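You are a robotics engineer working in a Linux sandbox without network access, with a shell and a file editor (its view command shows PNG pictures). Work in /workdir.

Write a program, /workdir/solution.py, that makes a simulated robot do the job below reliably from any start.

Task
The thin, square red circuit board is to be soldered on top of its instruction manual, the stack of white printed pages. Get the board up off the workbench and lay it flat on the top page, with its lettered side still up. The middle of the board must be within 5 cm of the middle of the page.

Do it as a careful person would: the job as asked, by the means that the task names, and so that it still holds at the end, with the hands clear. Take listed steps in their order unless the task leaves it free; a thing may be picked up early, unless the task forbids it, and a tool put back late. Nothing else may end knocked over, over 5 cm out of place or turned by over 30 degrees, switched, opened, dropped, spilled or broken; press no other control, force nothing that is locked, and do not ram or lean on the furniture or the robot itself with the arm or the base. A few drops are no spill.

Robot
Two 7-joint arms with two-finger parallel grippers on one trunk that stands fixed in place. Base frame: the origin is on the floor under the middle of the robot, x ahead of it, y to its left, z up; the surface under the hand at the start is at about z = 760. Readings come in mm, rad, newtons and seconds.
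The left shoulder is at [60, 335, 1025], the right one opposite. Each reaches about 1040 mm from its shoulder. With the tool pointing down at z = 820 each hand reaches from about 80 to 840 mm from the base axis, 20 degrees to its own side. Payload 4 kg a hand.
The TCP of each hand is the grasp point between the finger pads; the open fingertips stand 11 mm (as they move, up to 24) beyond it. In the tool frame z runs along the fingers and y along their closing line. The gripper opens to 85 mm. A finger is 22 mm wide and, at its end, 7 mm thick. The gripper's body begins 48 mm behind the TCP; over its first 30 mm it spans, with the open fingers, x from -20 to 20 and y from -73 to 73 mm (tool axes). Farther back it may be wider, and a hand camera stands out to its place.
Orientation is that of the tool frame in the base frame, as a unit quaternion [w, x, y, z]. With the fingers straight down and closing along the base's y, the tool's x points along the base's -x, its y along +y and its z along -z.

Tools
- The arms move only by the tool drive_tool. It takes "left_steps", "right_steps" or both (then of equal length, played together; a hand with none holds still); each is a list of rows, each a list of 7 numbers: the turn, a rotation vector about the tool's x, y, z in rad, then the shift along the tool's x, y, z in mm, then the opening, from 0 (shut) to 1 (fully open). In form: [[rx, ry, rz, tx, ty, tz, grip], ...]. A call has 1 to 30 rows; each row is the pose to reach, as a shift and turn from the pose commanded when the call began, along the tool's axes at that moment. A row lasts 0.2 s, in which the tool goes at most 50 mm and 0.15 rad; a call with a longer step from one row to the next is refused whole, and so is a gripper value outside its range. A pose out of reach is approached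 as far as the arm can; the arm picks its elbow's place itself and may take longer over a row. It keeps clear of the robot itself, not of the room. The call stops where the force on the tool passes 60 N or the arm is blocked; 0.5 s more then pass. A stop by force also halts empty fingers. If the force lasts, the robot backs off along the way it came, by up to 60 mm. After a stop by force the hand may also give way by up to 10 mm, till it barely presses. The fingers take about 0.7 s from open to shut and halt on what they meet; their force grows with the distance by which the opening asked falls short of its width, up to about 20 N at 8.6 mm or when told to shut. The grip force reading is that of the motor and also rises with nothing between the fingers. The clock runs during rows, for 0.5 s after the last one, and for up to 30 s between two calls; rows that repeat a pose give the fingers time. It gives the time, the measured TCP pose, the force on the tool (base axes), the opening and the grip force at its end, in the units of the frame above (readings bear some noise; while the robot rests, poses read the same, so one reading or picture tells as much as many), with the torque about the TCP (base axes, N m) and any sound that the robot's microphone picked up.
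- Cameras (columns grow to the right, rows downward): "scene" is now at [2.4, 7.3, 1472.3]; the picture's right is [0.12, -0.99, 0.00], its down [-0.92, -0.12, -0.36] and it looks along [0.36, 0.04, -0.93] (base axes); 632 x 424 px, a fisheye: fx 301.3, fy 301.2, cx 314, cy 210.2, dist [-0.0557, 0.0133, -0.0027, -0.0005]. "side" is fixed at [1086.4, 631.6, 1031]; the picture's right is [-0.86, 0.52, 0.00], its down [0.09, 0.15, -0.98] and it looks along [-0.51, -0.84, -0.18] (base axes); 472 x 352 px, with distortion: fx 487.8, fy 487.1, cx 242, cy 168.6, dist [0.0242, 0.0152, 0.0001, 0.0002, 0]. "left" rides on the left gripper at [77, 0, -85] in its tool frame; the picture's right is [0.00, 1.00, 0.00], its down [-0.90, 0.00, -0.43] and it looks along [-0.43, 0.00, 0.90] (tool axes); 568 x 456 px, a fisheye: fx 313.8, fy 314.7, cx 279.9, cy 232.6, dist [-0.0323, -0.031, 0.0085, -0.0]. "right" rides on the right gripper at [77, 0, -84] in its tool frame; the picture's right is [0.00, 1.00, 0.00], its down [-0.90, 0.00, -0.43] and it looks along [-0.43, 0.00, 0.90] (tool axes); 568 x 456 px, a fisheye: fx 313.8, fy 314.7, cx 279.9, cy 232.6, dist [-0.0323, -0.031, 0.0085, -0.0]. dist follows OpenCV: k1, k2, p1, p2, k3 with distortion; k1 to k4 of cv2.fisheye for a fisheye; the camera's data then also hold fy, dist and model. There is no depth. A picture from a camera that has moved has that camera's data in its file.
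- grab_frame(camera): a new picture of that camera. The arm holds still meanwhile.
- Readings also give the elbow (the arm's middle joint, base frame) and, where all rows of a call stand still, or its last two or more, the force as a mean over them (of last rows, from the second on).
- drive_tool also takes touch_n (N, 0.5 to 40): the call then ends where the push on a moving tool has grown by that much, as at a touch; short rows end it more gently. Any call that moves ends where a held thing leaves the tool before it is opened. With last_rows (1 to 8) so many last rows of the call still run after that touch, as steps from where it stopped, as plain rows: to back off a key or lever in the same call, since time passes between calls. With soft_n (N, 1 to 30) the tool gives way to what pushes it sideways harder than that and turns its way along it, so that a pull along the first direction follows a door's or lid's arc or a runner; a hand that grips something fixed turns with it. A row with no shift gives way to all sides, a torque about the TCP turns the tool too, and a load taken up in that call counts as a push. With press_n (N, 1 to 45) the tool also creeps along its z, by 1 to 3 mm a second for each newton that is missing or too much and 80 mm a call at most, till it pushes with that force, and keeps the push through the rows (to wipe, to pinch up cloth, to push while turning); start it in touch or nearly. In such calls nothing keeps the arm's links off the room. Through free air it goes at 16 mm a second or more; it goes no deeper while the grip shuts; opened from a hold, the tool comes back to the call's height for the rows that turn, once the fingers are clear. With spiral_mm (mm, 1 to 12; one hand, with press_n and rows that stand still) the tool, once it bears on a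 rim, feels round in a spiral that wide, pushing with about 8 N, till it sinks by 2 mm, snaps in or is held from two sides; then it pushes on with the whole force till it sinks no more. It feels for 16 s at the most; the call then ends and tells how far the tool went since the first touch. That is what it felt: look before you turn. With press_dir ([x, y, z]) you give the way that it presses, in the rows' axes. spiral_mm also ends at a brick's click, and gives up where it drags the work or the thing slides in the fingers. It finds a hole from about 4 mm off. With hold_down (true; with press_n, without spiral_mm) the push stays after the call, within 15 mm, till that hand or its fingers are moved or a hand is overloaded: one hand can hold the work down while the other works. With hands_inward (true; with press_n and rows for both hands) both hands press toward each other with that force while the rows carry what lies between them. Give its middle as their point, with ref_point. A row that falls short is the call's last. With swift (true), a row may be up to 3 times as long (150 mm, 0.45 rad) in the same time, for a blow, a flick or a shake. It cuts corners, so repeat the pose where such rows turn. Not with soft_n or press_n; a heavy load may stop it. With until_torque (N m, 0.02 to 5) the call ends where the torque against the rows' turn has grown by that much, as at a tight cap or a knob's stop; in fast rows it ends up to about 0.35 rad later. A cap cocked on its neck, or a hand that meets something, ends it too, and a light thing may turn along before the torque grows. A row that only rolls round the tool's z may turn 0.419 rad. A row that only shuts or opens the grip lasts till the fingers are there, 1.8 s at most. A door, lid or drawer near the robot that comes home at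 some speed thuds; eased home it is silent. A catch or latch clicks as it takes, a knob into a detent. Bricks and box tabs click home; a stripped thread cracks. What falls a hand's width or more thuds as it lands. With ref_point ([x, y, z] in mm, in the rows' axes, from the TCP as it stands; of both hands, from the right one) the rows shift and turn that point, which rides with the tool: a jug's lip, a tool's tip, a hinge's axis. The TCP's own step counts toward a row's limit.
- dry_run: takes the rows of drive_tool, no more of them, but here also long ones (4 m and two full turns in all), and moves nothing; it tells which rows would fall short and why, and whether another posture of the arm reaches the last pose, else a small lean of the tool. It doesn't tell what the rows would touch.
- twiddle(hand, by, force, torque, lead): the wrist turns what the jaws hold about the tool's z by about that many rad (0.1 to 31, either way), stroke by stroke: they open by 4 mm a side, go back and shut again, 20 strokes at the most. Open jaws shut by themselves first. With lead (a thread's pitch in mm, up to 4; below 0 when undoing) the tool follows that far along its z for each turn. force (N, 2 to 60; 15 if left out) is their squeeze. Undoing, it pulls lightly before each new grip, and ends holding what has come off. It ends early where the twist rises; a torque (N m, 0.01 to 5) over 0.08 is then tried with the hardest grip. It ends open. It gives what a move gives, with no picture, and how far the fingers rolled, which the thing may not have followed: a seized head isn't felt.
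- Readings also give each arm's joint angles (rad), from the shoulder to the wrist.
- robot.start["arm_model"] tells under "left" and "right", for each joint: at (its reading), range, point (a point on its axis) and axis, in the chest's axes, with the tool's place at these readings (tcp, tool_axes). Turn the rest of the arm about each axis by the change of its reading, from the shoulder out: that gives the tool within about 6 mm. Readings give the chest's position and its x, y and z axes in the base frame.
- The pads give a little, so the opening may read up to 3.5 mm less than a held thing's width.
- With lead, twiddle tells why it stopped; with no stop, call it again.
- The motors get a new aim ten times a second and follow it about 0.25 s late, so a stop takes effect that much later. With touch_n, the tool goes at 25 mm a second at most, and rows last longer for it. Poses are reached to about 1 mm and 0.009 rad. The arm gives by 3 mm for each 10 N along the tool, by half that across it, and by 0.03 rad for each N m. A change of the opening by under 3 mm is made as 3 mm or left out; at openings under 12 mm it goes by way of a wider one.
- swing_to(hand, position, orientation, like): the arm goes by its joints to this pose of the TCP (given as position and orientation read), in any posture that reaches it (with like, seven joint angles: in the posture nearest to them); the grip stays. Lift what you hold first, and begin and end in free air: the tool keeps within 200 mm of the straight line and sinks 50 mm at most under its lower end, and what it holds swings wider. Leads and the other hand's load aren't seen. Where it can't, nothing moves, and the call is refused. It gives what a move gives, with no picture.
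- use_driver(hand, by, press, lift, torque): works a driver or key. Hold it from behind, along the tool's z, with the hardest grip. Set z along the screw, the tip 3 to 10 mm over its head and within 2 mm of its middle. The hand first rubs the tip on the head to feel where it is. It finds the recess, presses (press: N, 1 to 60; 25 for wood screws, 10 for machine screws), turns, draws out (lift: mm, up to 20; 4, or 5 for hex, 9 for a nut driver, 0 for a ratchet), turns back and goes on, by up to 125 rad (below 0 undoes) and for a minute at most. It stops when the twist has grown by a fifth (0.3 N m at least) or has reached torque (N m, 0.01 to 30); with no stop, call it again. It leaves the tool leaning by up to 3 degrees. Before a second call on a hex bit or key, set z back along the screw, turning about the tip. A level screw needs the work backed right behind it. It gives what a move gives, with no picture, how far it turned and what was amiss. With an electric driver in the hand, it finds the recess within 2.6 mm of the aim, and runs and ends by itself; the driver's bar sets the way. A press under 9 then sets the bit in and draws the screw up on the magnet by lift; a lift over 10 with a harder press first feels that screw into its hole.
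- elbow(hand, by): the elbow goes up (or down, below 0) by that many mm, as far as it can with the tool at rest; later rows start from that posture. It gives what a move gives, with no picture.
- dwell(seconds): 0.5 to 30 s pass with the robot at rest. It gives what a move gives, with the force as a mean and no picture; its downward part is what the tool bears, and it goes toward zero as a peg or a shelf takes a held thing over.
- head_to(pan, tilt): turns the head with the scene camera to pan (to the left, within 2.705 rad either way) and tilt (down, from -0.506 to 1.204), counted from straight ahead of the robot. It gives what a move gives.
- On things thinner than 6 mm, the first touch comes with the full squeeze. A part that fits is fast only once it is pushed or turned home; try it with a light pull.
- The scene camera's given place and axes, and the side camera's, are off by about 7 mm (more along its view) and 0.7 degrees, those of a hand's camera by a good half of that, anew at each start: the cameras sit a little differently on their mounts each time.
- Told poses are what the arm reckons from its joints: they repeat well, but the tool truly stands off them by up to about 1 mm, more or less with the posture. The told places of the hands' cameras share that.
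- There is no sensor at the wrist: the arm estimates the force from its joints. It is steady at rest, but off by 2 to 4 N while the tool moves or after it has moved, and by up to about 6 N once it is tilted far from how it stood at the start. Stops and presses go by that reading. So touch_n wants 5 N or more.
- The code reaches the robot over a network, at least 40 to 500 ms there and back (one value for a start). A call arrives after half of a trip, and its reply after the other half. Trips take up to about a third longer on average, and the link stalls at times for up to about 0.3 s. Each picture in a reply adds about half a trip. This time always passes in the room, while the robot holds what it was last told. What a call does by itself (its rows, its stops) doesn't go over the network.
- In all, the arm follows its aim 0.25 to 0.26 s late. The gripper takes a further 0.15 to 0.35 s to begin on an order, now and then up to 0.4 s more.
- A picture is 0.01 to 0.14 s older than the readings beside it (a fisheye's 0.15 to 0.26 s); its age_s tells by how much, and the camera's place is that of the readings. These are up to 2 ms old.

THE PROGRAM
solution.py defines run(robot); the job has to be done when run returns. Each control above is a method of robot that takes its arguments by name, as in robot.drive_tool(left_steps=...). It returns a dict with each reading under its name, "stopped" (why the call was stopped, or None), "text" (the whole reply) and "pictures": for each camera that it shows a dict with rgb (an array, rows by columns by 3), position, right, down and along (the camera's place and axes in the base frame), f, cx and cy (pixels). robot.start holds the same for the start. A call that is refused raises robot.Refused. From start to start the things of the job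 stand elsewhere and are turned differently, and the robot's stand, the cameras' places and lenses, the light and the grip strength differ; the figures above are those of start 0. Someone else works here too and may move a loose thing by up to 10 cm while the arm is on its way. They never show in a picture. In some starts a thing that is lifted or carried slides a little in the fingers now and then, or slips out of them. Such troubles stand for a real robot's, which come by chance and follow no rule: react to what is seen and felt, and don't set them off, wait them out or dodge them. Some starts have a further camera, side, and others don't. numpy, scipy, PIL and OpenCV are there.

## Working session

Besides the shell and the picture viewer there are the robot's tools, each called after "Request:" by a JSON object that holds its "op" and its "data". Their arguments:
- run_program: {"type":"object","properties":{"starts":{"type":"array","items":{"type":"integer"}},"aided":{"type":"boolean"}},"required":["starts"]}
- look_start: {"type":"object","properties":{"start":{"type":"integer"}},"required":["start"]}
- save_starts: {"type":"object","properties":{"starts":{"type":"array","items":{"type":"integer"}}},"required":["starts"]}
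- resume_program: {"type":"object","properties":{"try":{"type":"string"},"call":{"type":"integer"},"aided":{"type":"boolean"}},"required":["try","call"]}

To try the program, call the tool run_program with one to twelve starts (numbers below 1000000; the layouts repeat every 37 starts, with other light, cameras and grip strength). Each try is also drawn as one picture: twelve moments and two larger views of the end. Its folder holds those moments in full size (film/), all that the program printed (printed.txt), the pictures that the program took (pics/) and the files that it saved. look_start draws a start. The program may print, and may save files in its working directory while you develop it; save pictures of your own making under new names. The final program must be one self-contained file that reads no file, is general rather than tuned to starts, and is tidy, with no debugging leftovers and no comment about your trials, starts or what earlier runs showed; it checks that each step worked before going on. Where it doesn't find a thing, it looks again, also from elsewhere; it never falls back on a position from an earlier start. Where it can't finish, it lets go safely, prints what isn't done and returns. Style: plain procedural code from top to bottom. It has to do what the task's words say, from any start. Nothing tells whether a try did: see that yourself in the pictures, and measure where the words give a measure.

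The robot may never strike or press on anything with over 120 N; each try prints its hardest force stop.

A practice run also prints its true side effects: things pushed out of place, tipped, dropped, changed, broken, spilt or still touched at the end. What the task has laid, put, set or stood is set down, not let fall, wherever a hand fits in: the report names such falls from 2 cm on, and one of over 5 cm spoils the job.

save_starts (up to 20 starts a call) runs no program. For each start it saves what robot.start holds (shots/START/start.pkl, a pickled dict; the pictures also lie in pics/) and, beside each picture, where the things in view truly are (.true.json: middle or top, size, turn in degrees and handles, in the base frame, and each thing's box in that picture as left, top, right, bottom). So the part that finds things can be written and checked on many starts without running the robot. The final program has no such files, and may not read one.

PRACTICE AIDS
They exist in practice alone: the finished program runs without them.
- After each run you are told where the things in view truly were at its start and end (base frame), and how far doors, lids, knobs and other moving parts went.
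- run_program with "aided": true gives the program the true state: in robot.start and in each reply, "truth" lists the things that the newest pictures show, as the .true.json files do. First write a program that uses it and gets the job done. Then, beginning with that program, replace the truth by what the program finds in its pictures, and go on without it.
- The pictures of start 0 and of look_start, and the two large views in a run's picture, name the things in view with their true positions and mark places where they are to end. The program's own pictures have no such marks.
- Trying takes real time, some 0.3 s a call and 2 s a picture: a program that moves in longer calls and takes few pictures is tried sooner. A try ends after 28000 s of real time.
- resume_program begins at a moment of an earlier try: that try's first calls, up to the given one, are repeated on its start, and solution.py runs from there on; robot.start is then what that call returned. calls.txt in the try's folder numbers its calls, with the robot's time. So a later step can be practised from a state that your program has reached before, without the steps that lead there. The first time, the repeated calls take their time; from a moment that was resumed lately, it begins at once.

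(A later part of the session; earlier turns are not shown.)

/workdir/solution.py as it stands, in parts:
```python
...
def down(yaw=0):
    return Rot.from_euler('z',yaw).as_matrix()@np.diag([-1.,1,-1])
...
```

```bash
cd /workdir; cat > main.py <<'E'
"""Lay the thin red circuit board on the middle of its manual.

The board is wider than the jaws and too thin for a pinch by its edges. So one hand slides it part way over the
bench's front edge, takes it there by its faces and lays it down far edge first, while the other hand watches.
"""
import cv2
import numpy as np
from scipy.ndimage import map_coordinates
from scipy.optimize import minimize
from scipy.spatial.transform import Rotation

X, Y, UP = np.eye(3)
SIDE = {"left": 1, "right": -1}
OTHER = {"left": "right", "right": "left"}

# Lengths are in mm. Headings are those of the left hand; the right hand mirrors them.
BOARD, BOARD_THICKNESS = 100.0, 1.6
PAGE, STACK_HEIGHT = (280.0, 216.0), 5.0
BENCH_HEIGHT = 760.0
FULL_GAP, SLIDE_GAP, GRIP_GAP, RELEASE_GAP = 85.3, 50.0, 36.0, 26.0
GRIP_SPOT = 370.0       # so far to its own side an arm has room to hold its hand level at the edge
INSET = 12.0            # the board's middle stays so far inside the edge
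LANE = 35.0             # and so far inside while it is slid along the edge
GRIP_DEPTH = 26.0       # of the board between the pads
EDGE_CLEARANCE = 7.0    # between the lower finger and the bench
CARRY_HEIGHT = 20.0     # of the board's far edge over the bench
HOVER_HEIGHT = 160.0
GRIP_HEADING, CARRY_HEADING = np.radians(-55), np.radians(-70)
SLIDE_HEADING = np.radians(35)
CARRY_PITCH = np.radians(25)
UPRIGHT_POSTURE = [-0.5, 0.45, -0.7, 1.5, 0.3, 1.25, 2.1]
LEVEL_POSTURE = [-1.6, 1.12, -0.2, 2.07, -0.7, 1.42, -1.65]
AIM = 35.0              # the board counts as on the page's middle within this distance

now = {}                # the newest readings


class Setback(Exception):
    """A step did not work."""


# Geometry

def heading(angle):
    return np.array([np.cos(angle), np.sin(angle), 0.0])


def bearing(vector):
    return np.arctan2(vector[1], vector[0])


def turned(angle):
    return Rotation.from_rotvec(angle * UP).as_matrix()


def square_turn(angle):
    """The smallest turn that does the same to a square."""
    return (angle + np.pi / 4) % (np.pi / 2) - np.pi / 4


def apart(a, b):
    return np.linalg.norm((a - b)[:2])


def upright(yaw, lean=0.0):
    """Tool axes with the fingers down, leaning toward the heading yaw, and the camera behind them."""
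    z = np.sin(lean) * heading(yaw) - np.cos(lean) * UP
    y = heading(yaw + np.pi / 2)
    return np.column_stack([np.cross(y, z), y, z])


def sideways(hand, yaw, pitch=0.0):
    """Tool axes with one finger over the other, pitched down toward the heading yaw, and the camera inboard."""
    z = np.cos(pitch) * heading(yaw) - np.sin(pitch) * UP
    y = -SIDE[hand] * (np.sin(pitch) * heading(yaw) + np.cos(pitch) * UP)
    return np.column_stack([np.cross(y, z), y, z])


def fingertip(gap):
    """How far the fingertips stand beyond the TCP; their links swing forward as they shut."""
    return np.sqrt(57.5 ** 2 - (gap / 2 - 5.65) ** 2) - 33


# Seeing

def project(picture, points):
    """Pixel column and row of base-frame points in a fisheye picture, and whether they are in view."""
    rays = points - picture["position"]
    x, y, z = rays @ picture["right"], rays @ picture["down"], rays @ picture["along"]
    radius = np.hypot(x, y) + 1e-9
    angle = np.arctan2(radius, z)
    bent = angle * (1 + sum(k * angle ** (2 * i + 2) for i, k in enumerate(picture["dist"])))
    col = picture["cx"] + picture["f"] * bent * x / radius
    row = picture["cy"] + picture["fy"] * bent * y / radius
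    rows, cols = picture["rgb"].shape[:2]
    return col, row, (angle < 1.0) & (col > 0) & (col < cols - 1) & (row > 0) & (row < rows - 1)


def plane_view(picture, middle, half, step, axes=(X, Y)):
    """The picture redrawn on a square patch of a plane (rows along its first axis); black where out of view."""
    ticks = np.arange(-half, half + step / 2, step)
    points = middle + ticks[:, None, None] * axes[0] + ticks[None, :, None] * axes[1]
    col, row, seen = project(picture, points)
    rgb = cv2.GaussianBlur(picture["rgb"].astype(np.float32), (0, 0), 0.6)
    return cv2.remap(rgb, col.astype(np.float32), row.astype(np.float32), cv2.INTER_LINEAR) * seen[..., None]


def redness(view):
    return (view[..., 0] - view[..., 1:].max(axis=2)) / (view[..., 0] + 8)


def find_board(picture, middle, half, axes=(X, Y)):
    """Middle of the red square on a plane and its turn from the plane's first axis, or None."""
    step = 3.0
    red = np.clip((redness(plane_view(picture, middle, half, step, axes)) - 0.4) / 0.3, 0, 1)
    a, b = np.mgrid[-28:29, -28:29] * step
    fill, place, turn = 0.0, None, None
    for angle in np.radians(np.arange(0, 90, 7.5)):
        ring = np.maximum(abs(a * np.cos(angle) + b * np.sin(angle)), abs(b * np.cos(angle) - a * np.sin(angle)))
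        inside, outside = ring < BOARD / 2, (ring >= BOARD / 2) & (ring < BOARD / 2 + 10)
        kernel = ((inside - 0.5 * outside) / inside.sum()).astype(np.float32)
        fit = cv2.filter2D(red, -1, kernel, borderType=cv2.BORDER_CONSTANT)
        if fit.max() > fill:
            fill, place, turn = fit.max(), np.array(np.unravel_index(fit.argmax(), fit.shape)) * step - half, angle
    DBG['fill'] = fill  #DBG
    if fill < 0.35:
        return None

    middle = middle + place @ np.array(axes)
    view = plane_view(picture, middle, 100, 1.0, axes)
    red = np.clip(view[..., 0] - view[..., 1], 0, None) * np.clip(redness(view) / 0.3, 0, 1)
    red = np.clip(red / np.median(red[redness(view) > 0.5]) / 0.8, 0, 1)
    along = np.linspace(-0.45, 0.45, 24)[:, None, None]

    def misfit(square, image, reach):
        row, col, degrees, size = square
        normals = np.array([heading(np.radians(degrees + 90 * k))[:2] for k in range(4)])
        border = np.array([row, col]) + size * (normals / 2 + along * np.roll(normals, 1, axis=0))
        inner, outer = (map_coordinates(image, (border + way * reach * normals).T, order=1) for way in (-1, 1))
        return (outer - inner).mean() + ((size - BOARD) / 40) ** 2

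    square = np.array([100, 100, np.degrees(turn), BOARD])
    for blur in (4.0, 2.0):
        options = {"initial_simplex": np.vstack([square, square + blur * np.eye(4)]), "xatol": 0.05}
        square = minimize(misfit, square, (cv2.GaussianBlur(red, (0, 0), blur), blur), "Nelder-Mead", options=options).x
    DBG['size'] = square[3]  #DBG
    return middle + (square[:2] - 100) @ np.array(axes), np.radians(square[2])


def find_edge(picture, near, half):
    """The bench's front edge near a point on the bench: a point of it and its normal onto the bench, or None."""
    step = half / 200
    view = plane_view(picture, near, half, step)
    light = cv2.GaussianBlur(view[..., 1], (0, 0), 1.0)
    plain = ((view.max(axis=2) > 28) & (redness(view) < 0.25)).astype(np.uint8)
    plain = cv2.erode(plain, np.ones((7, 7))) > 0
    behind = light[200:260][plain[200:260]]
    if len(behind) < 1000:
        return None
    bench = np.percentile(behind, 60)
    inner, outer = np.roll(light, -2, axis=0), np.roll(light, 2, axis=0)
    drop = np.clip(np.log((inner + 5) / (outer + 5)), 0, 0.6) * plain
    drop *= (np.roll(light, -4, axis=0) > 0.65 * bench) & (np.roll(light, 4, axis=0) < 0.88 * bench)
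    angles = np.radians(np.arange(-15, 15.1, 0.25))
    rows, cols = np.mgrid[:215, :401]
    lines = np.array([map_coordinates(drop, [rows - np.tan(a) * (cols - 200), cols], order=1).mean(axis=1) for a in angles])
    strength = lines.max(axis=0)
    DBG['edge'] = strength.max()  #DBG
    if strength.max() < 0.08:
        return None
    lines[:, :max(np.flatnonzero(strength > 0.55 * strength.max())[-1] - 8, 0)] = 0
    best, row = np.unravel_index(lines.argmax(), lines.shape)
    peak = np.arange(max(row - 3, 0), min(row + 4, lines.shape[1]))
    return near + (np.average(peak, weights=lines[best, peak] ** 2) - 200) * step * X, heading(angles[best])


def without_arms(picture):
    """The picture with the arms blacked out, since they are as white as paper."""
    rgb = picture["rgb"].copy()
    for hand in SIDE:
        position, axes = pose(hand)
        wrist = position - 310 * axes[:, 2]
        for ball in np.vstack([np.linspace(position - 120 * axes[:, 2], wrist, 8), np.linspace(wrist, now[hand + "_elbow"], 12)]):
            col, row, seen = project(picture, ball)
            if seen:
                radius = picture["f"] * 60 / np.linalg.norm(ball - picture["position"])
                cv2.circle(rgb, (int(col), int(row)), int(radius), (0, 0, 0), -1)
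    return {**picture, "rgb": rgb}


def find_page(picture, middle, half):
    """Middle of the page, a rectangle of its size that is lighter and bluer than the bench round it, or None."""
    step = 4.0
    view = plane_view(without_arms(picture), middle, half, step)
    logs, light = np.log(view + 5), view.min(axis=2)
    if (light > 20).sum() < 2000:
        return None
    paper = logs.mean(axis=2) + 2 * (logs[..., 2] - logs[..., 1])
    pale = ((light > 0.55 * np.median(light[light > 20])) & (abs(logs[..., 0] - logs[..., 1]) < 0.3)).astype(np.float32)
    count = len(view)
    length, width = (round(size / step / 2) for size in PAGE)
    border_seen, place = 0.0, None
    for degrees in np.arange(0, 180, 1.5):
        turn = cv2.getRotationMatrix2D(((count - 1) / 2,) * 2, degrees, 1)
        tone, known = (cv2.warpAffine(image, turn, (count, count)) for image in (paper, pale))
        fit = 0
        for axis, depth, window in ((0, length, (2 * width + 1, 1)), (1, width, (1, 2 * length + 1))):
            rise = np.clip((np.roll(tone, -2, axis) - np.roll(tone, 2, axis)) / 0.2, -1, 1)
            rise *= (np.roll(known, -2, axis) > 0.9) & (np.roll(known, 2, axis) > 0.9)
            rise = cv2.boxFilter(rise, -1, window, normalize=False, borderType=cv2.BORDER_CONSTANT)
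            fit = fit + np.roll(rise, depth, axis) - np.roll(rise, -depth, axis)
        fit = cv2.GaussianBlur(fit, (0, 0), 1.0) / (4 * (length + width))
        if fit.max() > border_seen:
            row, col = np.unravel_index(fit.argmax(), fit.shape)
            col, row = cv2.invertAffineTransform(turn) @ [col, row, 1]
            border_seen, place = fit.max(), middle + (row * step - half) * X + (col * step - half) * Y
    DBG['page'] = border_seen  #DBG
    return place if border_seen > 0.5 else None


def look(robot, camera):
    return robot.grab_frame(camera=camera)["pictures"][camera]


# Moving

def pose(hand):
    w, x, y, z = now[hand + "_orientation"]
    return np.array(now[hand + "_position"], float), Rotation.from_quat([x, y, z, w]).as_matrix()


def drive(robot, hand, waypoints, gap, step=35.0, **options):
    """Goes straight from pose to pose, at most step mm a row. Returns why it was stopped, or None."""
    path = [pose(hand)]
    for position, axes in waypoints:
        start, start_axes = path[-1]
        turn = Rotation.from_matrix(start_axes.T @ axes).as_rotvec()
        count = int(max(np.linalg.norm(position - start) / step, np.linalg.norm(turn) / min(step / 100, 0.12))) + 1
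        path += [(start + (position - start) * part, start_axes @ Rotation.from_rotvec(turn * part).as_matrix())
                 for part in np.arange(1, count + 1) / count]
    for first in range(1, len(path), 30):
        start, start_axes = pose(hand)
        if np.linalg.norm(start - path[first - 1][0]) > 12:
            raise Setback(f"the {hand} hand fell behind on its way")
        rows = [[*Rotation.from_matrix(start_axes.T @ axes).as_rotvec().tolist(),
                 *(start_axes.T @ (position - start)).tolist(), gap / FULL_GAP]
                for position, axes in path[first:first + 30]]
        now.update(robot.drive_tool(**{hand + "_steps": rows}, **options))
        if now["stopped"]:
            return now["stopped"]
    return None


def check_pose(hand, position, axes):
    reached, reached_axes = pose(hand)
    if np.linalg.norm(reached - position) > 10 or Rotation.from_matrix(reached_axes.T @ axes).magnitude() > 0.08:
        raise Setback(f"the {hand} hand did not get to {np.round(position)}")


def move(robot, hand, waypoints, gap, step=35.0, **options):
    """Like drive, where the hand has to arrive."""
    stopped = drive(robot, hand, waypoints, gap, step, **options)
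    if stopped:
        raise Setback(stopped)
    check_pose(hand, *waypoints[-1])


def swing(robot, hand, position, axes, posture):
    x, y, z, w = Rotation.from_matrix(axes).as_quat().tolist()
    now.update(robot.swing_to(hand=hand, position=position.tolist(), orientation=[w, x, y, z], like=posture))
    check_pose(hand, position, axes)


def set_gap(robot, hand, gap):
    now.update(robot.drive_tool(**{hand + "_steps": [[0, 0, 0, 0, 0, 0, gap / FULL_GAP]]}))


def rise(robot, hand, height, gap):
    """Straight up to this height, gently at first. The robot may stop once, where the fingers leave a thing."""
    position, axes = pose(hand)
    if position[2] < height - 15:
        drive(robot, hand, [(position + 15 * UP, axes)], gap, step=4)
        move(robot, hand, [(np.array([*position[:2], height]), axes)], gap)


def park(robot, hand):
    side = SIDE[hand]
    position, axes = np.array([480, side * 340, BENCH_HEIGHT + 250]), upright(side * SLIDE_HEADING)
    if np.linalg.norm(pose(hand)[0] - position) > 10:
        rise(robot, hand, BENCH_HEIGHT + HOVER_HEIGHT, min(max(now[hand + "_finger_gap"], RELEASE_GAP), FULL_GAP))
        swing(robot, hand, position, axes, UPRIGHT_POSTURE)


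def holds_board(hand):
    return 0.6 < now[hand + "_finger_gap"] < 5 and now[hand + "_grip_force"] > 3


# The steps of the job

def search(robot, find, name):
    """Looks over the bench with the head, then with the parked hands, then with the head turned."""
    views = [("scene", 0.0), ("left", None), ("right", None), ("scene", 0.5), ("scene", -0.5)]
    for camera, pan in views * 2:
        if pan is not None and abs(now["head pan, tilt"][0] - pan) + abs(now["head pan, tilt"][1] - 0.95) > 0.02:
            now.update(robot.head_to(pan=pan, tilt=0.95))
        found = find(look(robot, camera), np.array([650, 0, BENCH_HEIGHT]), 600)
        if found is not None:
            return found
    raise Setback(f"the {name} is not to be seen")


def watch(robot, hand, place):
    """Brings a hand's camera to where it looks down on a place, high enough for the other hand to work there."""
    yaw = bearing(place - SIDE[hand] * 500 * Y)
    position = np.array([*(place - 135 * heading(yaw))[:2], BENCH_HEIGHT + 280])
    move(robot, hand, [(position, upright(yaw, np.radians(20)))], FULL_GAP)


def see_page(robot, watcher, page):
    """Where the page is now, from the watching hand or else from the head; None if neither sees it."""
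    for camera in (watcher, "scene"):
        seen = find_page(look(robot, camera), page, 340)
        CHECK(robot, 'page', camera, seen)  #DBG
        if seen is not None:
            return seen
    return None


def see_board_and_edge(robot, hand, middle):
    """The board's middle and turn, and how far inside the edge it lies along the edge's normal."""
    picture = look(robot, hand)
    board = find_board(picture, middle, 201)
    CHECK(robot, 'board', hand, board)  #DBG
    if board is None:
        raise Setback("the board is not under the hand")
    middle, turn = board
    for half in (160, 320):
        edge = find_edge(picture, middle - BOARD_THICKNESS * UP, half)
        if edge is not None:
            break
    else:
        edge = find_edge(look(robot, "scene"), middle - BOARD_THICKNESS * UP, 500)
    CHECK(robot, 'edge', hand, edge)  #DBG
    if edge is None:
        raise Setback("the bench's edge is not to be seen")
    point, normal = edge
    return middle, turn, (middle - point) @ normal, normal


def slide(robot, hand, middle, route, turn):
    """Sets two fingertips on the board and slides it along the route of its middle, turning it on the way.

    Returns where the board should be afterwards, at the height at which the fingers felt it.
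    """
    axes = upright(SIDE[hand] * SLIDE_HEADING - turn)
    offset = turned(-turn) @ (12 * X) + fingertip(SLIDE_GAP) * UP
    move(robot, hand, [(middle + offset + 60 * UP, axes), (middle + offset + 12 * UP, axes)], SLIDE_GAP)
    if not drive(robot, hand, [(middle + offset - 15 * UP, axes)], SLIDE_GAP, step=2, touch_n=6):
        raise Setback("the fingers felt nothing")
    board = find_board(look(robot, hand), middle, 201)
    CHECK(robot, 'board', hand, board)  #DBG
    if board is None or apart(board[0], middle) > 10:
        return middle if board is None else board[0]

    position, axes = pose(hand)
    drive(robot, hand, [(position, axes)] * 5, SLIDE_GAP, press_n=10)
    offset = pose(hand)[0] - middle
    lengths = np.cumsum([apart(a, b) for a, b in zip([middle, *route], route)]) + 1e-6
    turns = [turned(turn * length / lengths[-1]) for length in lengths]
    for place, spin in zip(route, turns):
        if drive(robot, hand, [(place + spin @ offset, spin @ axes)], SLIDE_GAP, step=min(12, 2 + lengths[-1] / 15), press_n=10):
            break
    return np.array([*route[-1][:2], position[2] - fingertip(SLIDE_GAP)])


def bring_to_edge(robot, hand, middle):
    """Slides the board until it juts over the edge, a side facing the way the hand will come.

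    Returns its middle, that way, how far inside the edge the middle lies, and the edge's normal.
    """
    side = SIDE[hand]
    axes = upright(side * SLIDE_HEADING)
    for _ in range(8):
        move(robot, hand, [(middle + 12 * X + HOVER_HEIGHT * UP, axes)], SLIDE_GAP)
        seen, turn, inset, normal = see_board_and_edge(robot, hand, middle)
        middle, aimed_at = seen, middle
        if apart(middle, aimed_at) > 40:
            continue
        wanted = bearing(normal) + side * GRIP_HEADING
        turn = square_turn(wanted - turn)
        along = np.cross(UP, normal) * (side * GRIP_SPOT - middle[1])
        if np.linalg.norm(along) > 40 or abs(turn) > np.radians(7):
            # A turn needs some travel as well, or the fingertips would skid on the board.
            lane = middle + (LANE - inset) * normal
            route = [lane - 40 * side * Y] if np.linalg.norm(along) < 40 else [lane] if inset > 70 else []
            middle = slide(robot, hand, middle, route + [lane + along], turn)
        elif not INSET - 3 < inset < INSET + 5:
            middle = slide(robot, hand, middle, [middle + (INSET - inset) * normal], turn)
        else:
            # A second look, a quarter turn on, cancels the error of the camera's mount.
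            spin = turned(side * np.pi / 2)
            move(robot, hand, [(pose(hand)[0], spin @ axes)], SLIDE_GAP)
            second = find_board(look(robot, hand), middle, 201)
            CHECK(robot, 'board', hand, second)  #DBG
            if second is not None and apart(second[0], middle) < 25:
                error = np.linalg.solve(spin[:2, :2] - np.eye(2), (second[0] - middle)[:2])
                CHECK(robot, 'board', 'cal', (middle - [*error, 0], wanted - turn))  #DBG
                return middle - [*error, 0], wanted - turn, inset, normal
        rise(robot, hand, BENCH_HEIGHT + HOVER_HEIGHT, SLIDE_GAP)
    raise Setback("the board did not come to lie over the edge")


def grip(robot, hand, middle, yaw, inset, normal):
    """Takes the jutting part of the board by its faces."""
    axes = sideways(hand, yaw)
    across, forward = axes[:, 0], axes[:, 2]
    # The fingers keep off the bench by gripping nearer to the corner that juts out.
    tip = middle - (BOARD / 2 - GRIP_DEPTH) * forward
    aside = (inset + (tip - middle) @ normal + EDGE_CLEARANCE) / -(across @ normal) + 11
    position = tip + np.clip(aside, 0, 30) * across - fingertip(0) * forward
    ready = position - (GRIP_DEPTH + 16) * forward

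    before = find_board(look(robot, "scene"), middle, 201)
    set_gap(robot, hand, GRIP_GAP)
    swing(robot, hand, ready + 140 * UP, axes, LEVEL_POSTURE)
    after = find_board(look(robot, "scene"), middle, 201)
    CHECK(robot, 'board', 'scene', before)  #DBG
    CHECK(robot, 'board', 'scene', after)  #DBG
    if after is None or apart(after[0], middle if before is None else before[0]) > (35 if before is None else 8):
        raise Setback("the board is no longer where it was")
    move(robot, hand, [(ready + 30 * UP, axes)], GRIP_GAP)
    move(robot, hand, [(ready, axes)], GRIP_GAP, step=8)
    if drive(robot, hand, [(position, axes)], GRIP_GAP, step=5, touch_n=7):
        position = position - min((position - pose(hand)[0]) @ normal + 3, 12) * normal
        drive(robot, hand, [(position, axes)], GRIP_GAP, step=5, touch_n=7)
    if np.linalg.norm(pose(hand)[0] - position) < 10:
        set_gap(robot, hand, 0)
    if not holds_board(hand):
        set_gap(robot, hand, GRIP_GAP)
        drive(robot, hand, [(ready, axes)], GRIP_GAP, step=8)
        raise Setback("the fingers did not get hold of the board")
    return axes.T @ (middle - position) * [1, 0, 1]


def held_pose(hand, held, place, lowest, yaw, pitch):
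    """The tool pose that puts the held board's middle over a place and its lowest corner at a height."""
    middle, turn = held
    axes = sideways(hand, yaw, pitch)
    drop = np.sin(pitch) * BOARD / 2 * (abs(np.cos(turn)) + abs(np.sin(turn))) + BOARD_THICKNESS / 2
    return np.array([*place[:2], lowest + drop]) - axes @ middle, axes


def carry(robot, hand, waypoints, step):
    stopped = drive(robot, hand, waypoints, 0, step)
    if stopped or not holds_board(hand):
        raise Setback(stopped or "the board has left the fingers")
    check_pose(hand, *waypoints[-1])


def see_held(robot, hand, held):
    """How the board sits in the fingers now: its middle in the tool's axes and its turn about their closing line."""
    position, axes = pose(hand)
    board = find_board(look(robot, OTHER[hand]), position + axes @ held[0], 90, (axes[:, 2], axes[:, 0]))
    CHECK(robot, 'held', OTHER[hand], board)  #DBG
    return held if board is None else (axes.T @ (board[0] - position), square_turn(board[1]))


def let_go(robot, hand, surface):
    """With the board's far edge on the surface, lowers its near edge on the lower finger and draws that out."""
    position, axes = pose(hand)
    yaw = bearing(axes[:, 2])
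    tip = np.array([*(position + fingertip(0) * axes[:, 2])[:2], surface])
    for gap in (13, 19, RELEASE_GAP):
        set_gap(robot, hand, gap)
    extra = 0.0
    for back, height, degrees in ((13, 9.5, 33), (25, 8.5, 42), (60, 8.5, 45)):
        axes = sideways(hand, yaw, np.radians(degrees))
        lower_tip = fingertip(RELEASE_GAP) * axes[:, 2] + SIDE[hand] * RELEASE_GAP / 2 * axes[:, 1]
        position = tip - back * heading(yaw) + height * UP - lower_tip
        while drive(robot, hand, [(position + extra * UP, axes)], RELEASE_GAP, step=3, touch_n=7) and extra < 12:
            extra += 3
    rise(robot, hand, BENCH_HEIGHT + HOVER_HEIGHT, RELEASE_GAP)


def take_to_page(robot, hand, held, bench, page):
    """Lifts the gripped board, carries it low over the bench and lays it on the page."""
    side, watcher = SIDE[hand], OTHER[hand]
    position, axes = pose(hand)
    start, yaw = position + axes @ held[0], bearing(axes[:, 2])
    # The gripper's body only clears the bench with the hand pitched down.
    lift = [held_pose(hand, held, start + 20 * part * X, bench + 14 + (CARRY_HEIGHT - 14) * part, yaw, part * CARRY_PITCH)
            for part in np.linspace(0, 1, 6)]
    carry(robot, hand, lift, step=7)
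    CHECK(robot, 'lifted', 'scene', None)  #DBG
    # The way leads along the free front of the bench, and then straight back onto the page.
    before_page = np.array([max(page[0] - 225, start[0] + 140), page[1] + side * 100])
    carry(robot, hand, [held_pose(hand, held, place, bench + CARRY_HEIGHT, side * CARRY_HEADING, CARRY_PITCH)
                        for place in (start + 60 * X - 30 * side * Y, before_page)], step=20)

    top = bench + STACK_HEIGHT
    for _ in range(5):
        held = see_held(robot, hand, held)
        seen = see_page(robot, watcher, page)
        page = page if seen is None else seen
        target = held_pose(hand, held, page, bench + CARRY_HEIGHT, side * GRIP_HEADING, CARRY_PITCH)
        if apart(target[0], pose(hand)[0]) < 12:
            break
        carry(robot, hand, [target], step=20)
    drive(robot, hand, [held_pose(hand, held, page, top + 2, side * GRIP_HEADING, CARRY_PITCH)], 0, step=3, touch_n=7)
    CHECK(robot, 'down', 'scene', None)  #DBG
    let_go(robot, hand, top)


def run(robot):
    now.update(robot.start)
    for attempt in range(5):
        try:
            for hand in SIDE:
                park(robot, hand)
            middle = search(robot, find_board, "board")[0] + BOARD_THICKNESS * UP
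            page = search(robot, find_page, "manual") + STACK_HEIGHT * UP
            hand = "left" if middle[1] > 0 else "right"
            middle, yaw, inset, normal = bring_to_edge(robot, hand, middle)
            watch(robot, OTHER[hand], page)
            held = grip(robot, hand, middle, yaw, inset, normal), 0.0
            take_to_page(robot, hand, held, middle[2] - BOARD_THICKNESS, page)
            park(robot, hand)
            page = see_page(robot, OTHER[hand], page)
            board = find_board(look(robot, OTHER[hand]), page, 300)
            CHECK(robot, 'board', OTHER[hand], board)  #DBG
            print("off by", apart(page, board[0]))
            return
        except (Setback, robot.Refused) as trouble:
            print("Setback:", trouble)
            CHECK(robot, 'setback', 'scene', None)  #DBG
            return
E
cat > dbg.py <<'E'


DBG = {}
np.set_printoptions(precision=1, suppress=True, linewidth=220)
TRUE = {}
def CHECK(robot, what, cam, val):
    if what in ('lifted', 'down', 'setback'):
        look(robot, 'scene')
    b, p = TRUE.get('heater board'), TRUE.get('stack of printed pages')
    info = {k: round(float(v), 2) for k, v in DBG.items()}
    DBG.clear()
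    if what in ('board', 'held') and val is not None and b:
        print('   #', what, cam, 'err', val[0] - b['centre'], round(np.degrees(square_turn(val[1] - (np.radians(b['yaw']) if what == 'board' else 0))), 1), 'true', b['centre'], b['yaw'], info)
    elif what == 'page' and val is not None and p:
        print('   #', what, cam, 'err', val - p['centre'], 'true', p['centre'], p['yaw'], info)
    else:
        print('   #', what, cam, val, info, b and (b['centre'], b['yaw'], b['tilt'], b['foot_top_z']))
class Spy:
    def __init__(self, robot):
        self.robot, self.n = robot, 0
    def __getattr__(self, name):
        f = getattr(self.robot, name)
        if name in ('start', 'Refused'):
            return f
        def g(**kw):
            r = f(**kw)
            self.n += 1
            for t in r.get('truth', []):
                if name == 'grab_frame':
                    TRUE[t['name']] = t
            h = kw.get('hand') or ('left' if 'left_steps' in kw else 'right' if 'right_steps' in kw else None)
            if h and name != 'dry_run':
                o = {k: v for k, v in kw.items() if k.endswith('_n')}
                print(self.n, name[:5], h[0], len(kw.get(h + '_steps', [])), o, 't', r['clock'], r[h + '_position'], 'F', r[h + '_force'], 'g', r[h + '_finger_gap'], r[h + '_grip_force'], 'q', [round(q, 1) for q in r[h + '_joint angles']], 'ez', int(r[h + '_elbow'][2]), (r['stopped'] or '')[:95], [l for l in r['text'].split('\n') if 'sound' in l or 'short' in l or 'thud' in l] or '')
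            return r
        return g
_run = run
def run(robot):
    _run(Spy(robot))
E
cat > mk.sh <<'E'
#!/bin/bash
cd /workdir
if [ "$1" = clean ]; then grep -v '#DBG' main.py > solution.py; else cat main.py dbg.py > solution.py; fi
python3 -c "import ast;ast.parse(open('solution.py').read())"
E
chmod +x mk.sh; ./mk.sh
```

```text
(no output)
```

Request:
{"op": "run_program", "data": {"starts": [4], "aided": true}}

```text
start 4: the program ran to its end; ended at 120 s after 58 calls; force stops 0; side effects: none; picture: runs/007_start4/film.png
truly, at the start (base frame, mm): heater board middle [426.0, -242.0, 761.0], turned -177.0 degrees; stack of printed pages middle [745.0, -60.0, 762.0], turned -178.0 degrees; brass wool tip cleaner middle [635.0, -395.0, 781.0], turned -90.0 degrees; solder wick reel middle [633.0, -506.0, 764.0], turned -80.0 degrees; flux jar lid middle [650.0, -620.0, 792.0], turned -90.0 degrees; iron rest middle [690.0, -315.0, 793.0], turned -90.0 degrees; flux jar middle [650.0, -620.0, 777.0], turned -90.0 degrees; hot plate switch middle [626.0, -690.0, 812.0], slid to 0.0 (shut 0.0, open 12.0); two-pin header middle [636.0, 173.0, 766.0], turned -43.0 degrees; black parts tray middle [650.0, 150.0, 768.0], turned -90.0 degrees; three-pin header middle [661.0, 147.0, 766.0], turned -6.0 degrees; two-pin header middle [661.0, 176.0, 766.0], turned -80.0 degrees; piece of solder wire middle [655.0, -195.0, 760.0], turned -2.0 degrees; solder reel middle [721.0, -241.0, 774.0], turned -168.0 degrees; instruction page middle [742.0, -61.0, 765.0], its own corners [[877.0, 52.0, 765.0], [598.0, 41.0, 765.0], [607.0, -175.0, 765.0], [886.0, -164.0, 765.0]], 100% lying open; black test lead middle [630.0, 308.0, 766.0]
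truly, at the end (base frame, mm): heater board middle [739.0, -60.0, 766.0], turned 146.0 degrees; stack of printed pages middle [745.0, -60.0, 762.0], turned -178.0 degrees; brass wool tip cleaner middle [635.0, -395.0, 781.0], turned -90.0 degrees; three-pin header middle [639.0, 125.0, 766.0], turned 31.0 degrees; two-pin header middle [664.0, 125.0, 766.0], turned -90.0 degrees; near crocodile clip middle [862.0, 73.0, 844.0], turned to -0.0 degrees (shut -70.0, open 70.0); three-pin header middle [661.0, 147.0, 766.0], turned -6.0 degrees; black parts tray middle [650.0, 150.0, 768.0], turned -90.0 degrees; instruction page middle [742.0, -61.0, 765.0], its own corners [[878.0, 51.0, 765.0], [599.0, 43.0, 765.0], [605.0, -173.0, 765.0], [885.0, -165.0, 765.0]], 100% lying open; instruction page middle [749.0, -62.0, 765.0], its own corners [[885.0, 49.0, 765.0], [606.0, 42.0, 765.0], [612.0, -174.0, 765.0], [891.0, -167.0, 765.0]], 100% lying open; two-pin header middle [636.0, 173.0, 766.0], turned -43.0 degrees; two-pin header middle [661.0, 176.0, 766.0], turned -80.0 degrees; near arm link middle [867.0, 85.0, 822.0], turned to -0.0 degrees (shut -60.0, open 60.0); iron rest middle [690.0, -315.0, 793.0], turned -90.0 degrees; solder wick reel middle [633.0, -506.0, 764.0], turned -80.0 degrees; piece of solder wire middle [655.0, -195.0, 760.0], turned -2.0 degrees
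truly, parts that move: hot plate switch slides from 0 (shut) to 12 (open) mm: 0 at the start, 0 to 0 on the way, 0 at the end; tweezer leg turns from 0 (shut) to 4 (open) degrees: -0 at the start, -0 to -0 on the way, -0 at the end; multimeter dial turns from 0 (shut) to 135 (open) degrees: 0 at the start, 0 to 0 on the way, 0 at the end; near crocodile clip turns from -70 (shut) to 70 (open) degrees: -0 at the start, -0 to -0 on the way, -0 at the end; near arm link turns from -60 (shut) to 60 (open) degrees: -0 at the start, -0 to -0 on the way, -0 at the end; magnifier arm turns from -50 (shut) to 50 (open) degrees: -0 at the start, -0 to -0 on the way, -0 at the end; cross bar turns from -90 (shut) to 90 (open) degrees: 0 at the start, 0 to 0 on the way, 0 at the end
[-1.5, 1.5, -0.1, 2.0, -0.7, 1.2, -1.5] ez 1053  
38 drive r 12 {} t 79.1 [317.5, -387.1, 821.7] F [0.5, 0.4, 0.1] g 1.5 32.5 q [-1.4, 1.0, -0.2, 2.3, -0.9, 0.9, -1.6] ez 1259  
   # lifted scene None {} ([363.0, -358.0, 799.0], 145.0, 25, [778.0, 821.0])
40 drive r 14 {} t 82.9 [488.6, -193.2, 820.6] F [0.1, 0.1, 0.1] g 1.5 31.4 q [-0.8, 1.1, -0.6, 2.1, -1.4, 0.6, -1.7] ez 1225  
   # held left err [-2.4  2.  -2.5] 0.0 true [525.0, -153.0, 799.0] 161.0 {'fill': 0.68, 'size': 99.32}
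   # page left err [0.  4.9 3. ] true [745.0, -60.0, 762.0] -178.0 {'page': 0.92}
43 drive r 12 {} t 86.6 [701.8, -87.4, 825.2] F [0.2, -2.0, 1.0] g 1.5 32.2 q [-0.4, 1.2, -0.7, 1.7, -1.9, 0.4, -1.6] ez 1191  
   # held left err [-0.7  2.6 -4.1] 0.7 true [748.0, -58.0, 805.0] 145.0 {'fill': 0.69, 'size': 99.27}
   # page left err [-4.   4.7  3. ] true [745.0, -60.0, 762.0] -178.0 {'page': 0.78}
46 drive r 5 {'touch_n': 7} t 88.9 [695.3, -86.8, 813.1] F [0.7, -0.9, 0.1] g 1.5 32.1 q [-0.4, 1.2, -0.7, 1.7, -2.0, 0.5, -1.6] ez 1185  
   # down scene None {} ([741.0, -57.0, 792.0], 146.0, 25, [770.0, 814.0])
48 drive r 1 {} t 90.8 [695.6, -87.1, 813.6] F [0.8, -1.1, 0.4] g 12.8 0.4 q [-0.4, 1.2, -0.7, 1.7, -2.0, 0.5, -1.6] ez 1185  
49 drive r 1 {} t 91.8 [695.6, -87.1, 813.5] F [0.8, -1.1, 0.3] g 18.7 0.4 q [-0.4, 1.2, -0.7, 1.7, -2.0, 0.5, -1.6] ez 1185  
50 drive r 1 {} t 93.1 [695.6, -87.1, 813.4] F [0.7, -1.2, 0.2] g 26.0 0.3 q [-0.4, 1.2, -0.7, 1.7, -2.0, 0.5, -1.6] ez 1185  
51 drive r 6 {'touch_n': 7} t 95.0 [692.7, -90.9, 797.5] F [2.2, -0.2, -0.1] g 26.0 0.2 q [-0.4, 1.1, -0.7, 1.7, -1.9, 0.3, -1.7] ez 1200  
52 drive r 6 {'touch_n': 7} t 96.9 [688.4, -96.9, 798.4] F [0.7, -1.0, 0.4] g 26.0 0.0 q [-0.3, 1.0, -0.6, 1.7, -1.3, 0.2, -2.4] ez 1240  
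53 drive r 12 {'touch_n': 7} t 100.0 [669.4, -124.1, 798.0] F [0.5, 0.3, -0.2] g 26.0 0.1 q [-0.3, 1.0, -0.5, 1.7, -1.3, 0.2, -2.4] ez 1262  
54 drive r 4 {} t 101.5 [669.1, -123.9, 813.9] F [1.2, -0.1, 0.0] g 26.0 0.1 q [-0.2, 0.9, -0.5, 1.7, -1.3, 0.3, -2.5] ez 1278  
55 drive r 4 {} t 103.0 [669.1, -124.4, 919.8] F [0.4, -0.3, -1.0] g 26.0 0.0 q [-0.1, 0.7, -0.2, 1.7, -1.1, 0.5, -2.9] ez 1353  
56 swing r 0 {} t 118.8 [480.5, -340.4, 1009.9] F [0.3, -1.0, -0.8] g 26.0 0.0 q [-0.6, 0.4, -0.8, 1.6, 0.3, 1.3, 2.3] ez 1412  
   # page left err [0.1 5.  3. ] true [745.0, -60.0, 762.0] -178.0 {'page': 0.93}
   # board left err [-1.2  2.1 -1. ] 0.1 true [739.0, -60.0, 766.0] 146.0 {'fill': 0.7, 'size': 98.42}
off by 7.860562241142659
```

```bash
cd /workdir; d=$(ls -d runs/* | tail -1); cat $d/printed.txt | cut -c1-300
```

```text
1 swing l 0 {} t 3.2 [479.8, 339.9, 1010.2] F [-0.2, 1.5, 1.9] g 85.1 0.0 q [-0.6, 0.4, -0.8, 1.6, 0.3, 1.3, 2.3] ez 1414  
2 swing r 0 {} t 17.8 [480.5, -340.2, 1009.7] F [-0.1, -1.5, 0.4] g 85.1 0.0 q [-0.6, 0.4, -0.7, 1.6, 0.3, 1.3, 2.3] ez 1414  
6 drive r 4 {} t 21.7 [437.7, -239.6, 922.0] F [0.1, -1.1, -0.8] g 50.4 0.2 q [-0.3, 0.4, -0.7, 1.9, 0.4, 1.0, 1.9] ez 1408  
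   # board right err [-0.9 -7.3  0.6] -0.2 true [426.0, -242.0, 761.0] -177.0 {'fill': 0.78, 'size': 98.9, 'page': 0.92}
   # edge right (array([ 330.4, -249.3,  760. ]), array([ 1., -0.,  0.])) {'edge': 0.41} ([426.0, -242.0, 761.0], -177.0, 0, [760.0, 762.0])
8 drive r 8 {} t 24.6 [434.3, -241.9, 795.2] F [0.0, 0.1, 0.1] g 50.4 0.0 q [-0.3, 0.7, -0.7, 2.0, 0.7, 0.7, 2.3] ez 1348  
9 drive r 14 {'touch_n': 6} t 27.2 [435.0, -241.8, 781.9] F [0.2, -0.6, 0.6] g 50.4 0.4 q [-0.2, 0.7, -0.7, 2.0, 0.8, 0.6, 2.2] ez 1341 stopped in row 9 (right hand): the force on the tool changed by as much as was asked; the comma 
   # board right err [ 2.2 -5.8  0.6] 0.0 true [426.0, -242.0, 761.0] -177.0 {'fill': 0.63, 'size': 98.57}
11 drive r 5 {'press_n': 10} t 29.2 [435.1, -241.8, 781.6] F [-1.4, -1.1, 9.7] g 50.8 1.7 q [-0.2, 0.7, -0.7, 2.0, 0.8, 0.6, 2.2] ez 1341  
12 drive r 5 {'press_n': 10} t 31.4 [378.8, -243.6, 782.5] F [1.8, -2.2, 10.9] g 47.3 3.7 q [-0.2, 0.6, -0.6, 2.2, 0.8, 0.5, 2.0] ez 1367  
13 drive r 11 {'press_n': 10} t 34.3 [375.0, -368.9, 782.3] F [-0.1, 0.8, 10.2] g 46.9 1.8 q [-0.5, 0.6, -0.5, 2.3, 0.7, 0.4, 2.0] ez 1375  
14 drive r 4 {} t 35.4 [373.9, -369.6, 789.4] F [-1.3, -0.4, -1.1] g 49.9 0.7 q [-0.5, 0.6, -0.5, 2.3, 0.7, 0.5, 2.0] ez 1379 stopped in row 3 (right hand): the held thing left the tool; the commanded pose is now the meas 
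15 drive r 4 {} t 36.9 [374.5, -368.8, 920.3] F [1.0, -0.7, -0.2] g 49.9 0.1 q [-0.8, 0.3, -0.9, 2.1, 0.3, 0.9, 2.3] ez 1428  
16 drive r 1 {} t 37.8 [376.6, -370.0, 919.6] F [0.9, -0.2, -0.1] g 49.9 0.1 q [-0.8, 0.3, -0.9, 2.1, 0.3, 0.9, 2.3] ez 1426  
   # board right err [-0.7 -7.8 -0.2] -0.3 true [369.0, -360.0, 761.0] 145.0 {'fill': 0.77, 'size': 99.51}
   # edge right (array([ 329.2, -367.8,  759.2]), array([ 1., -0.,  0.])) {'edge': 0.32} ([369.0, -360.0, 761.0], 145.0, 0, [760.0, 762.0])
18 drive r 5 {} t 40.3 [379.7, -367.7, 794.2] F [-0.5, -0.6, -0.4] g 49.9 0.0 q [-0.5, 0.6, -0.6, 2.2, 0.7, 0.5, 2.0] ez 1378  
19 drive r 14 {'touch_n': 6} t 42.6 [380.9, -367.9, 781.8] F [0.5, -0.8, 0.1] g 49.9 0.2 q [-0.5, 0.6, -0.5, 2.2, 0.7, 0.5, 2.0] ez 1370 stopped in row 8 (right hand): the force on the tool changed by as much as was asked; the comma 
   # board right err [-0.8 -7.  -0.2] -0.3 true [369.0, -360.0, 761.0] 145.0 {'fill': 0.64, 'size': 99.49}
21 drive r 5 {'press_n': 10} t 44.7 [381.2, -368.0, 781.5] F [0.1, -1.5, 10.5] g 50.4 1.7 q [-0.5, 0.6, -0.5, 2.2, 0.7, 0.5, 1.9] ez 1372  
22 drive r 8 {'press_n': 10} t 47.0 [356.0, -367.1, 781.7] F [2.3, 0.4, 9.1] g 50.8 2.3 q [-0.5, 0.6, -0.5, 2.3, 0.7, 0.4, 1.9] ez 1379  
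23 drive r 4 {} t 48.5 [353.7, -367.5, 793.4] F [-0.4, -0.7, -0.8] g 49.9 0.1 q [-0.5, 0.6, -0.6, 2.3, 0.7, 0.4, 2.0] ez 1384  
24 drive r 4 {} t 50.0 [355.9, -367.0, 919.6] F [-0.3, -1.4, -0.1] g 49.9 0.1 q [-0.9, 0.3, -0.9, 2.1, 0.3, 0.9, 2.4] ez 1431  
25 drive r 1 {} t 50.9 [353.6, -367.9, 920.4] F [-0.6, 0.3, -0.6] g 49.9 0.0 q [-0.9, 0.3, -0.9, 2.1, 0.3, 0.9, 2.3] ez 1432  
   # board right err [-1.5 -7.2 -0.3] -0.4 true [344.0, -359.0, 761.0] 145.0 {'fill': 0.77, 'size': 99.65}
   # edge right (array([ 327.4, -366.2,  759.1]), array([ 1., -0.,  0.])) {'edge': 0.26} ([344.0, -359.0, 761.0], 145.0, 0, [760.0, 762.0])
27 drive r 14 {} t 55.0 [353.6, -367.6, 920.7] F [-1.0, -1.1, -0.6] g 49.9 0.1 q [-0.6, 0.2, -0.6, 2.1, 0.1, 0.8, 0.9] ez 1437  
   # board right err [-7.9  0.4 -0.3] -0.1 true [344.0, -359.0, 761.0] 145.0 {'fill': 0.72, 'size': 99.93}
   # board cal err [-0.9 -0.2 -0.3] -0.4 true [344.0, -359.0, 761.0] 145.0 {}
29 drive l 11 {} t 58.9 [641.4, 22.9, 1040.3] F [0.5, -0.7, 1.5] g 85.1 0.2 q [0.0, 0.8, -0.9, 1.1, 0.7, 1.2, 2.9] ez 1330  
31 drive r 1 {} t 60.5 [353.6, -367.6, 920.7] F [-0.7, -1.2, 0.0] g 36.1 0.0 q [-0.6, 0.2, -0.6, 2.1, 0.1, 0.8, 0.9] ez 1437  
32 swing r 0 {} t 68.7 [273.6, -420.0, 900.6] F [0.8, 0.4, 0.8] g 36.1 0.1 q [-1.6, 1.1, -0.1, 2.1, -0.7, 1.4, -1.6] ez 1209  
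   # board scene err [-1.5  2.6 -0.3] 1.2 true [344.0, -359.0, 761.0] 145.0 {'fill': 0.69, 'size': 97.01}
   # board scene err [-1.7  2.6 -0.3] 1.4 true [344.0, -359.0, 761.0] 145.0 {}
34 drive r 4 {} t 70.5 [273.0, -419.8, 790.2] F [1.2, -0.3, 0.8] g 36.1 0.2 q [-1.6, 1.4, -0.1, 2.0, -0.7, 1.3, -1.5] ez 1094  
35 drive r 4 {} t 72.0 [273.2, -420.7, 761.0] F [1.6, -0.6, 0.6] g 36.1 0.0 q [-1.6, 1.5, -0.1, 1.9, -0.7, 1.3, -1.5] ez 1065  
36 drive r 9 {'touch_n': 7} t 74.5 [294.4, -391.2, 760.9] F [1.0, -0.5, -0.1] g 36.1 0.0 q [-1.5, 1.5, -0.1, 2.0, -0.7, 1.2, -1.5] ez 1052  ["right hand out of reach, approached as far as the arm can: row 9 (row 9: the arm would meet the robot's body; short by 6.0 mm and 0.0 rad)"]
37 drive r 1 {} t 76.0 [294.4, -391.3, 760.8] F [1.0, -0.5, -0.4] g 1.5 31.7 q [-1.5, 1.5, -0.1, 2.0, -0.7, 1.2, -1.5] ez 1053  
38 drive r 12 {} t 79.1 [317.5, -387.1, 821.7] F [0.5, 0.4, 0.1] g 1.5 32.5 q [-1.4, 1.0, -0.2, 2.3, -0.9, 0.9, -1.6] ez 1259  
   # lifted scene None {} ([363.0, -358.0, 799.0], 145.0, 25, [778.0, 821.0])
40 drive r 14 {} t 82.9 [488.6, -193.2, 820.6] F [0.1, 0.1, 0.1] g 1.5 31.4 q [-0.8, 1.1, -0.6, 2.1, -1.4, 0.6, -1.7] ez 1225  
   # held left err [-2.4  2.  -2.5] 0.0 true [525.0, -153.0, 799.0] 161.0 {'fill': 0.68, 'size': 99.32}
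   # page left err [0.  4.9 3. ] true [745.0, -60.0, 762.0] -178.0 {'page': 0.92}
43 drive r 12 {} t 86.6 [701.8, -87.4, 825.2] F [0.2, -2.0, 1.0] g 1.5 32.2 q [-0.4, 1.2, -0.7, 1.7, -1.9, 0.4, -1.6] ez 1191  
   # held left err [-0.7  2.6 -4.1] 0.7 true [748.0, -58.0, 805.0] 145.0 {'fill': 0.69, 'size': 99.27}
   # page left err [-4.   4.7  3. ] true [745.0, -60.0, 762.0] -178.0 {'page': 0.78}
46 drive r 5 {'touch_n': 7} t 88.9 [695.3, -86.8, 813.1] F [0.7, -0.9, 0.1] g 1.5 32.1 q [-0.4, 1.2, -0.7, 1.7, -2.0, 0.5, -1.6] ez 1185  
   # down scene None {} ([741.0, -57.0, 792.0], 146.0, 25, [770.0, 814.0])
48 drive r 1 {} t 90.8 [695.6, -87.1, 813.6] F [0.8, -1.1, 0.4] g 12.8 0.4 q [-0.4, 1.2, -0.7, 1.7, -2.0, 0.5, -1.6] ez 1185  
49 drive r 1 {} t 91.8 [695.6, -87.1, 813.5] F [0.8, -1.1, 0.3] g 18.7 0.4 q [-0.4, 1.2, -0.7, 1.7, -2.0, 0.5, -1.6] ez 1185  
50 drive r 1 {} t 93.1 [695.6, -87.1, 813.4] F [0.7, -1.2, 0.2] g 26.0 0.3 q [-0.4, 1.2, -0.7, 1.7, -2.0, 0.5, -1.6] ez 1185  
51 drive r 6 {'touch_n': 7} t 95.0 [692.7, -90.9, 797.5] F [2.2, -0.2, -0.1] g 26.0 0.2 q [-0.4, 1.1, -0.7, 1.7, -1.9, 0.3, -1.7] ez 1200  
52 drive r 6 {'touch_n': 7} t 96.9 [688.4, -96.9, 798.4] F [0.7, -1.0, 0.4] g 26.0 0.0 q [-0.3, 1.0, -0.6, 1.7, -1.3, 0.2, -2.4] ez 1240  
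53 drive r 12 {'touch_n': 7} t 100.0 [669.4, -124.1, 798.0] F [0.5, 0.3, -0.2] g 26.0 0.1 q [-0.3, 1.0, -0.5, 1.7, -1.3, 0.2, -2.4] ez 1262  
54 drive r 4 {} t 101.5 [669.1, -123.9, 813.9] F [1.2, -0.1, 0.0] g 26.0 0.1 q [-0.2, 0.9, -0.5, 1.7, -1.3, 0.3, -2.5] ez 1278  
55 drive r 4 {} t 103.0 [669.1, -124.4, 919.8] F [0.4, -0.3, -1.0] g 26.0 0.0 q [-0.1, 0.7, -0.2, 1.7, -1.1, 0.5, -2.9] ez 1353  
56 swing r 0 {} t 118.8 [480.5, -340.4, 1009.9] F [0.3, -1.0, -0.8] g 26.0 0.0 q [-0.6, 0.4, -0.8, 1.6, 0.3, 1.3, 2.3] ez 1412  
   # page left err [0.1 5.  3. ] true [745.0, -60.0, 762.0] -178.0 {'page': 0.93}
   # board left err [-1.2  2.1 -1. ] 0.1 true [739.0, -60.0, 766.0] 146.0 {'fill': 0.7, 'size': 98.42}
off by 7.860562241142659
```

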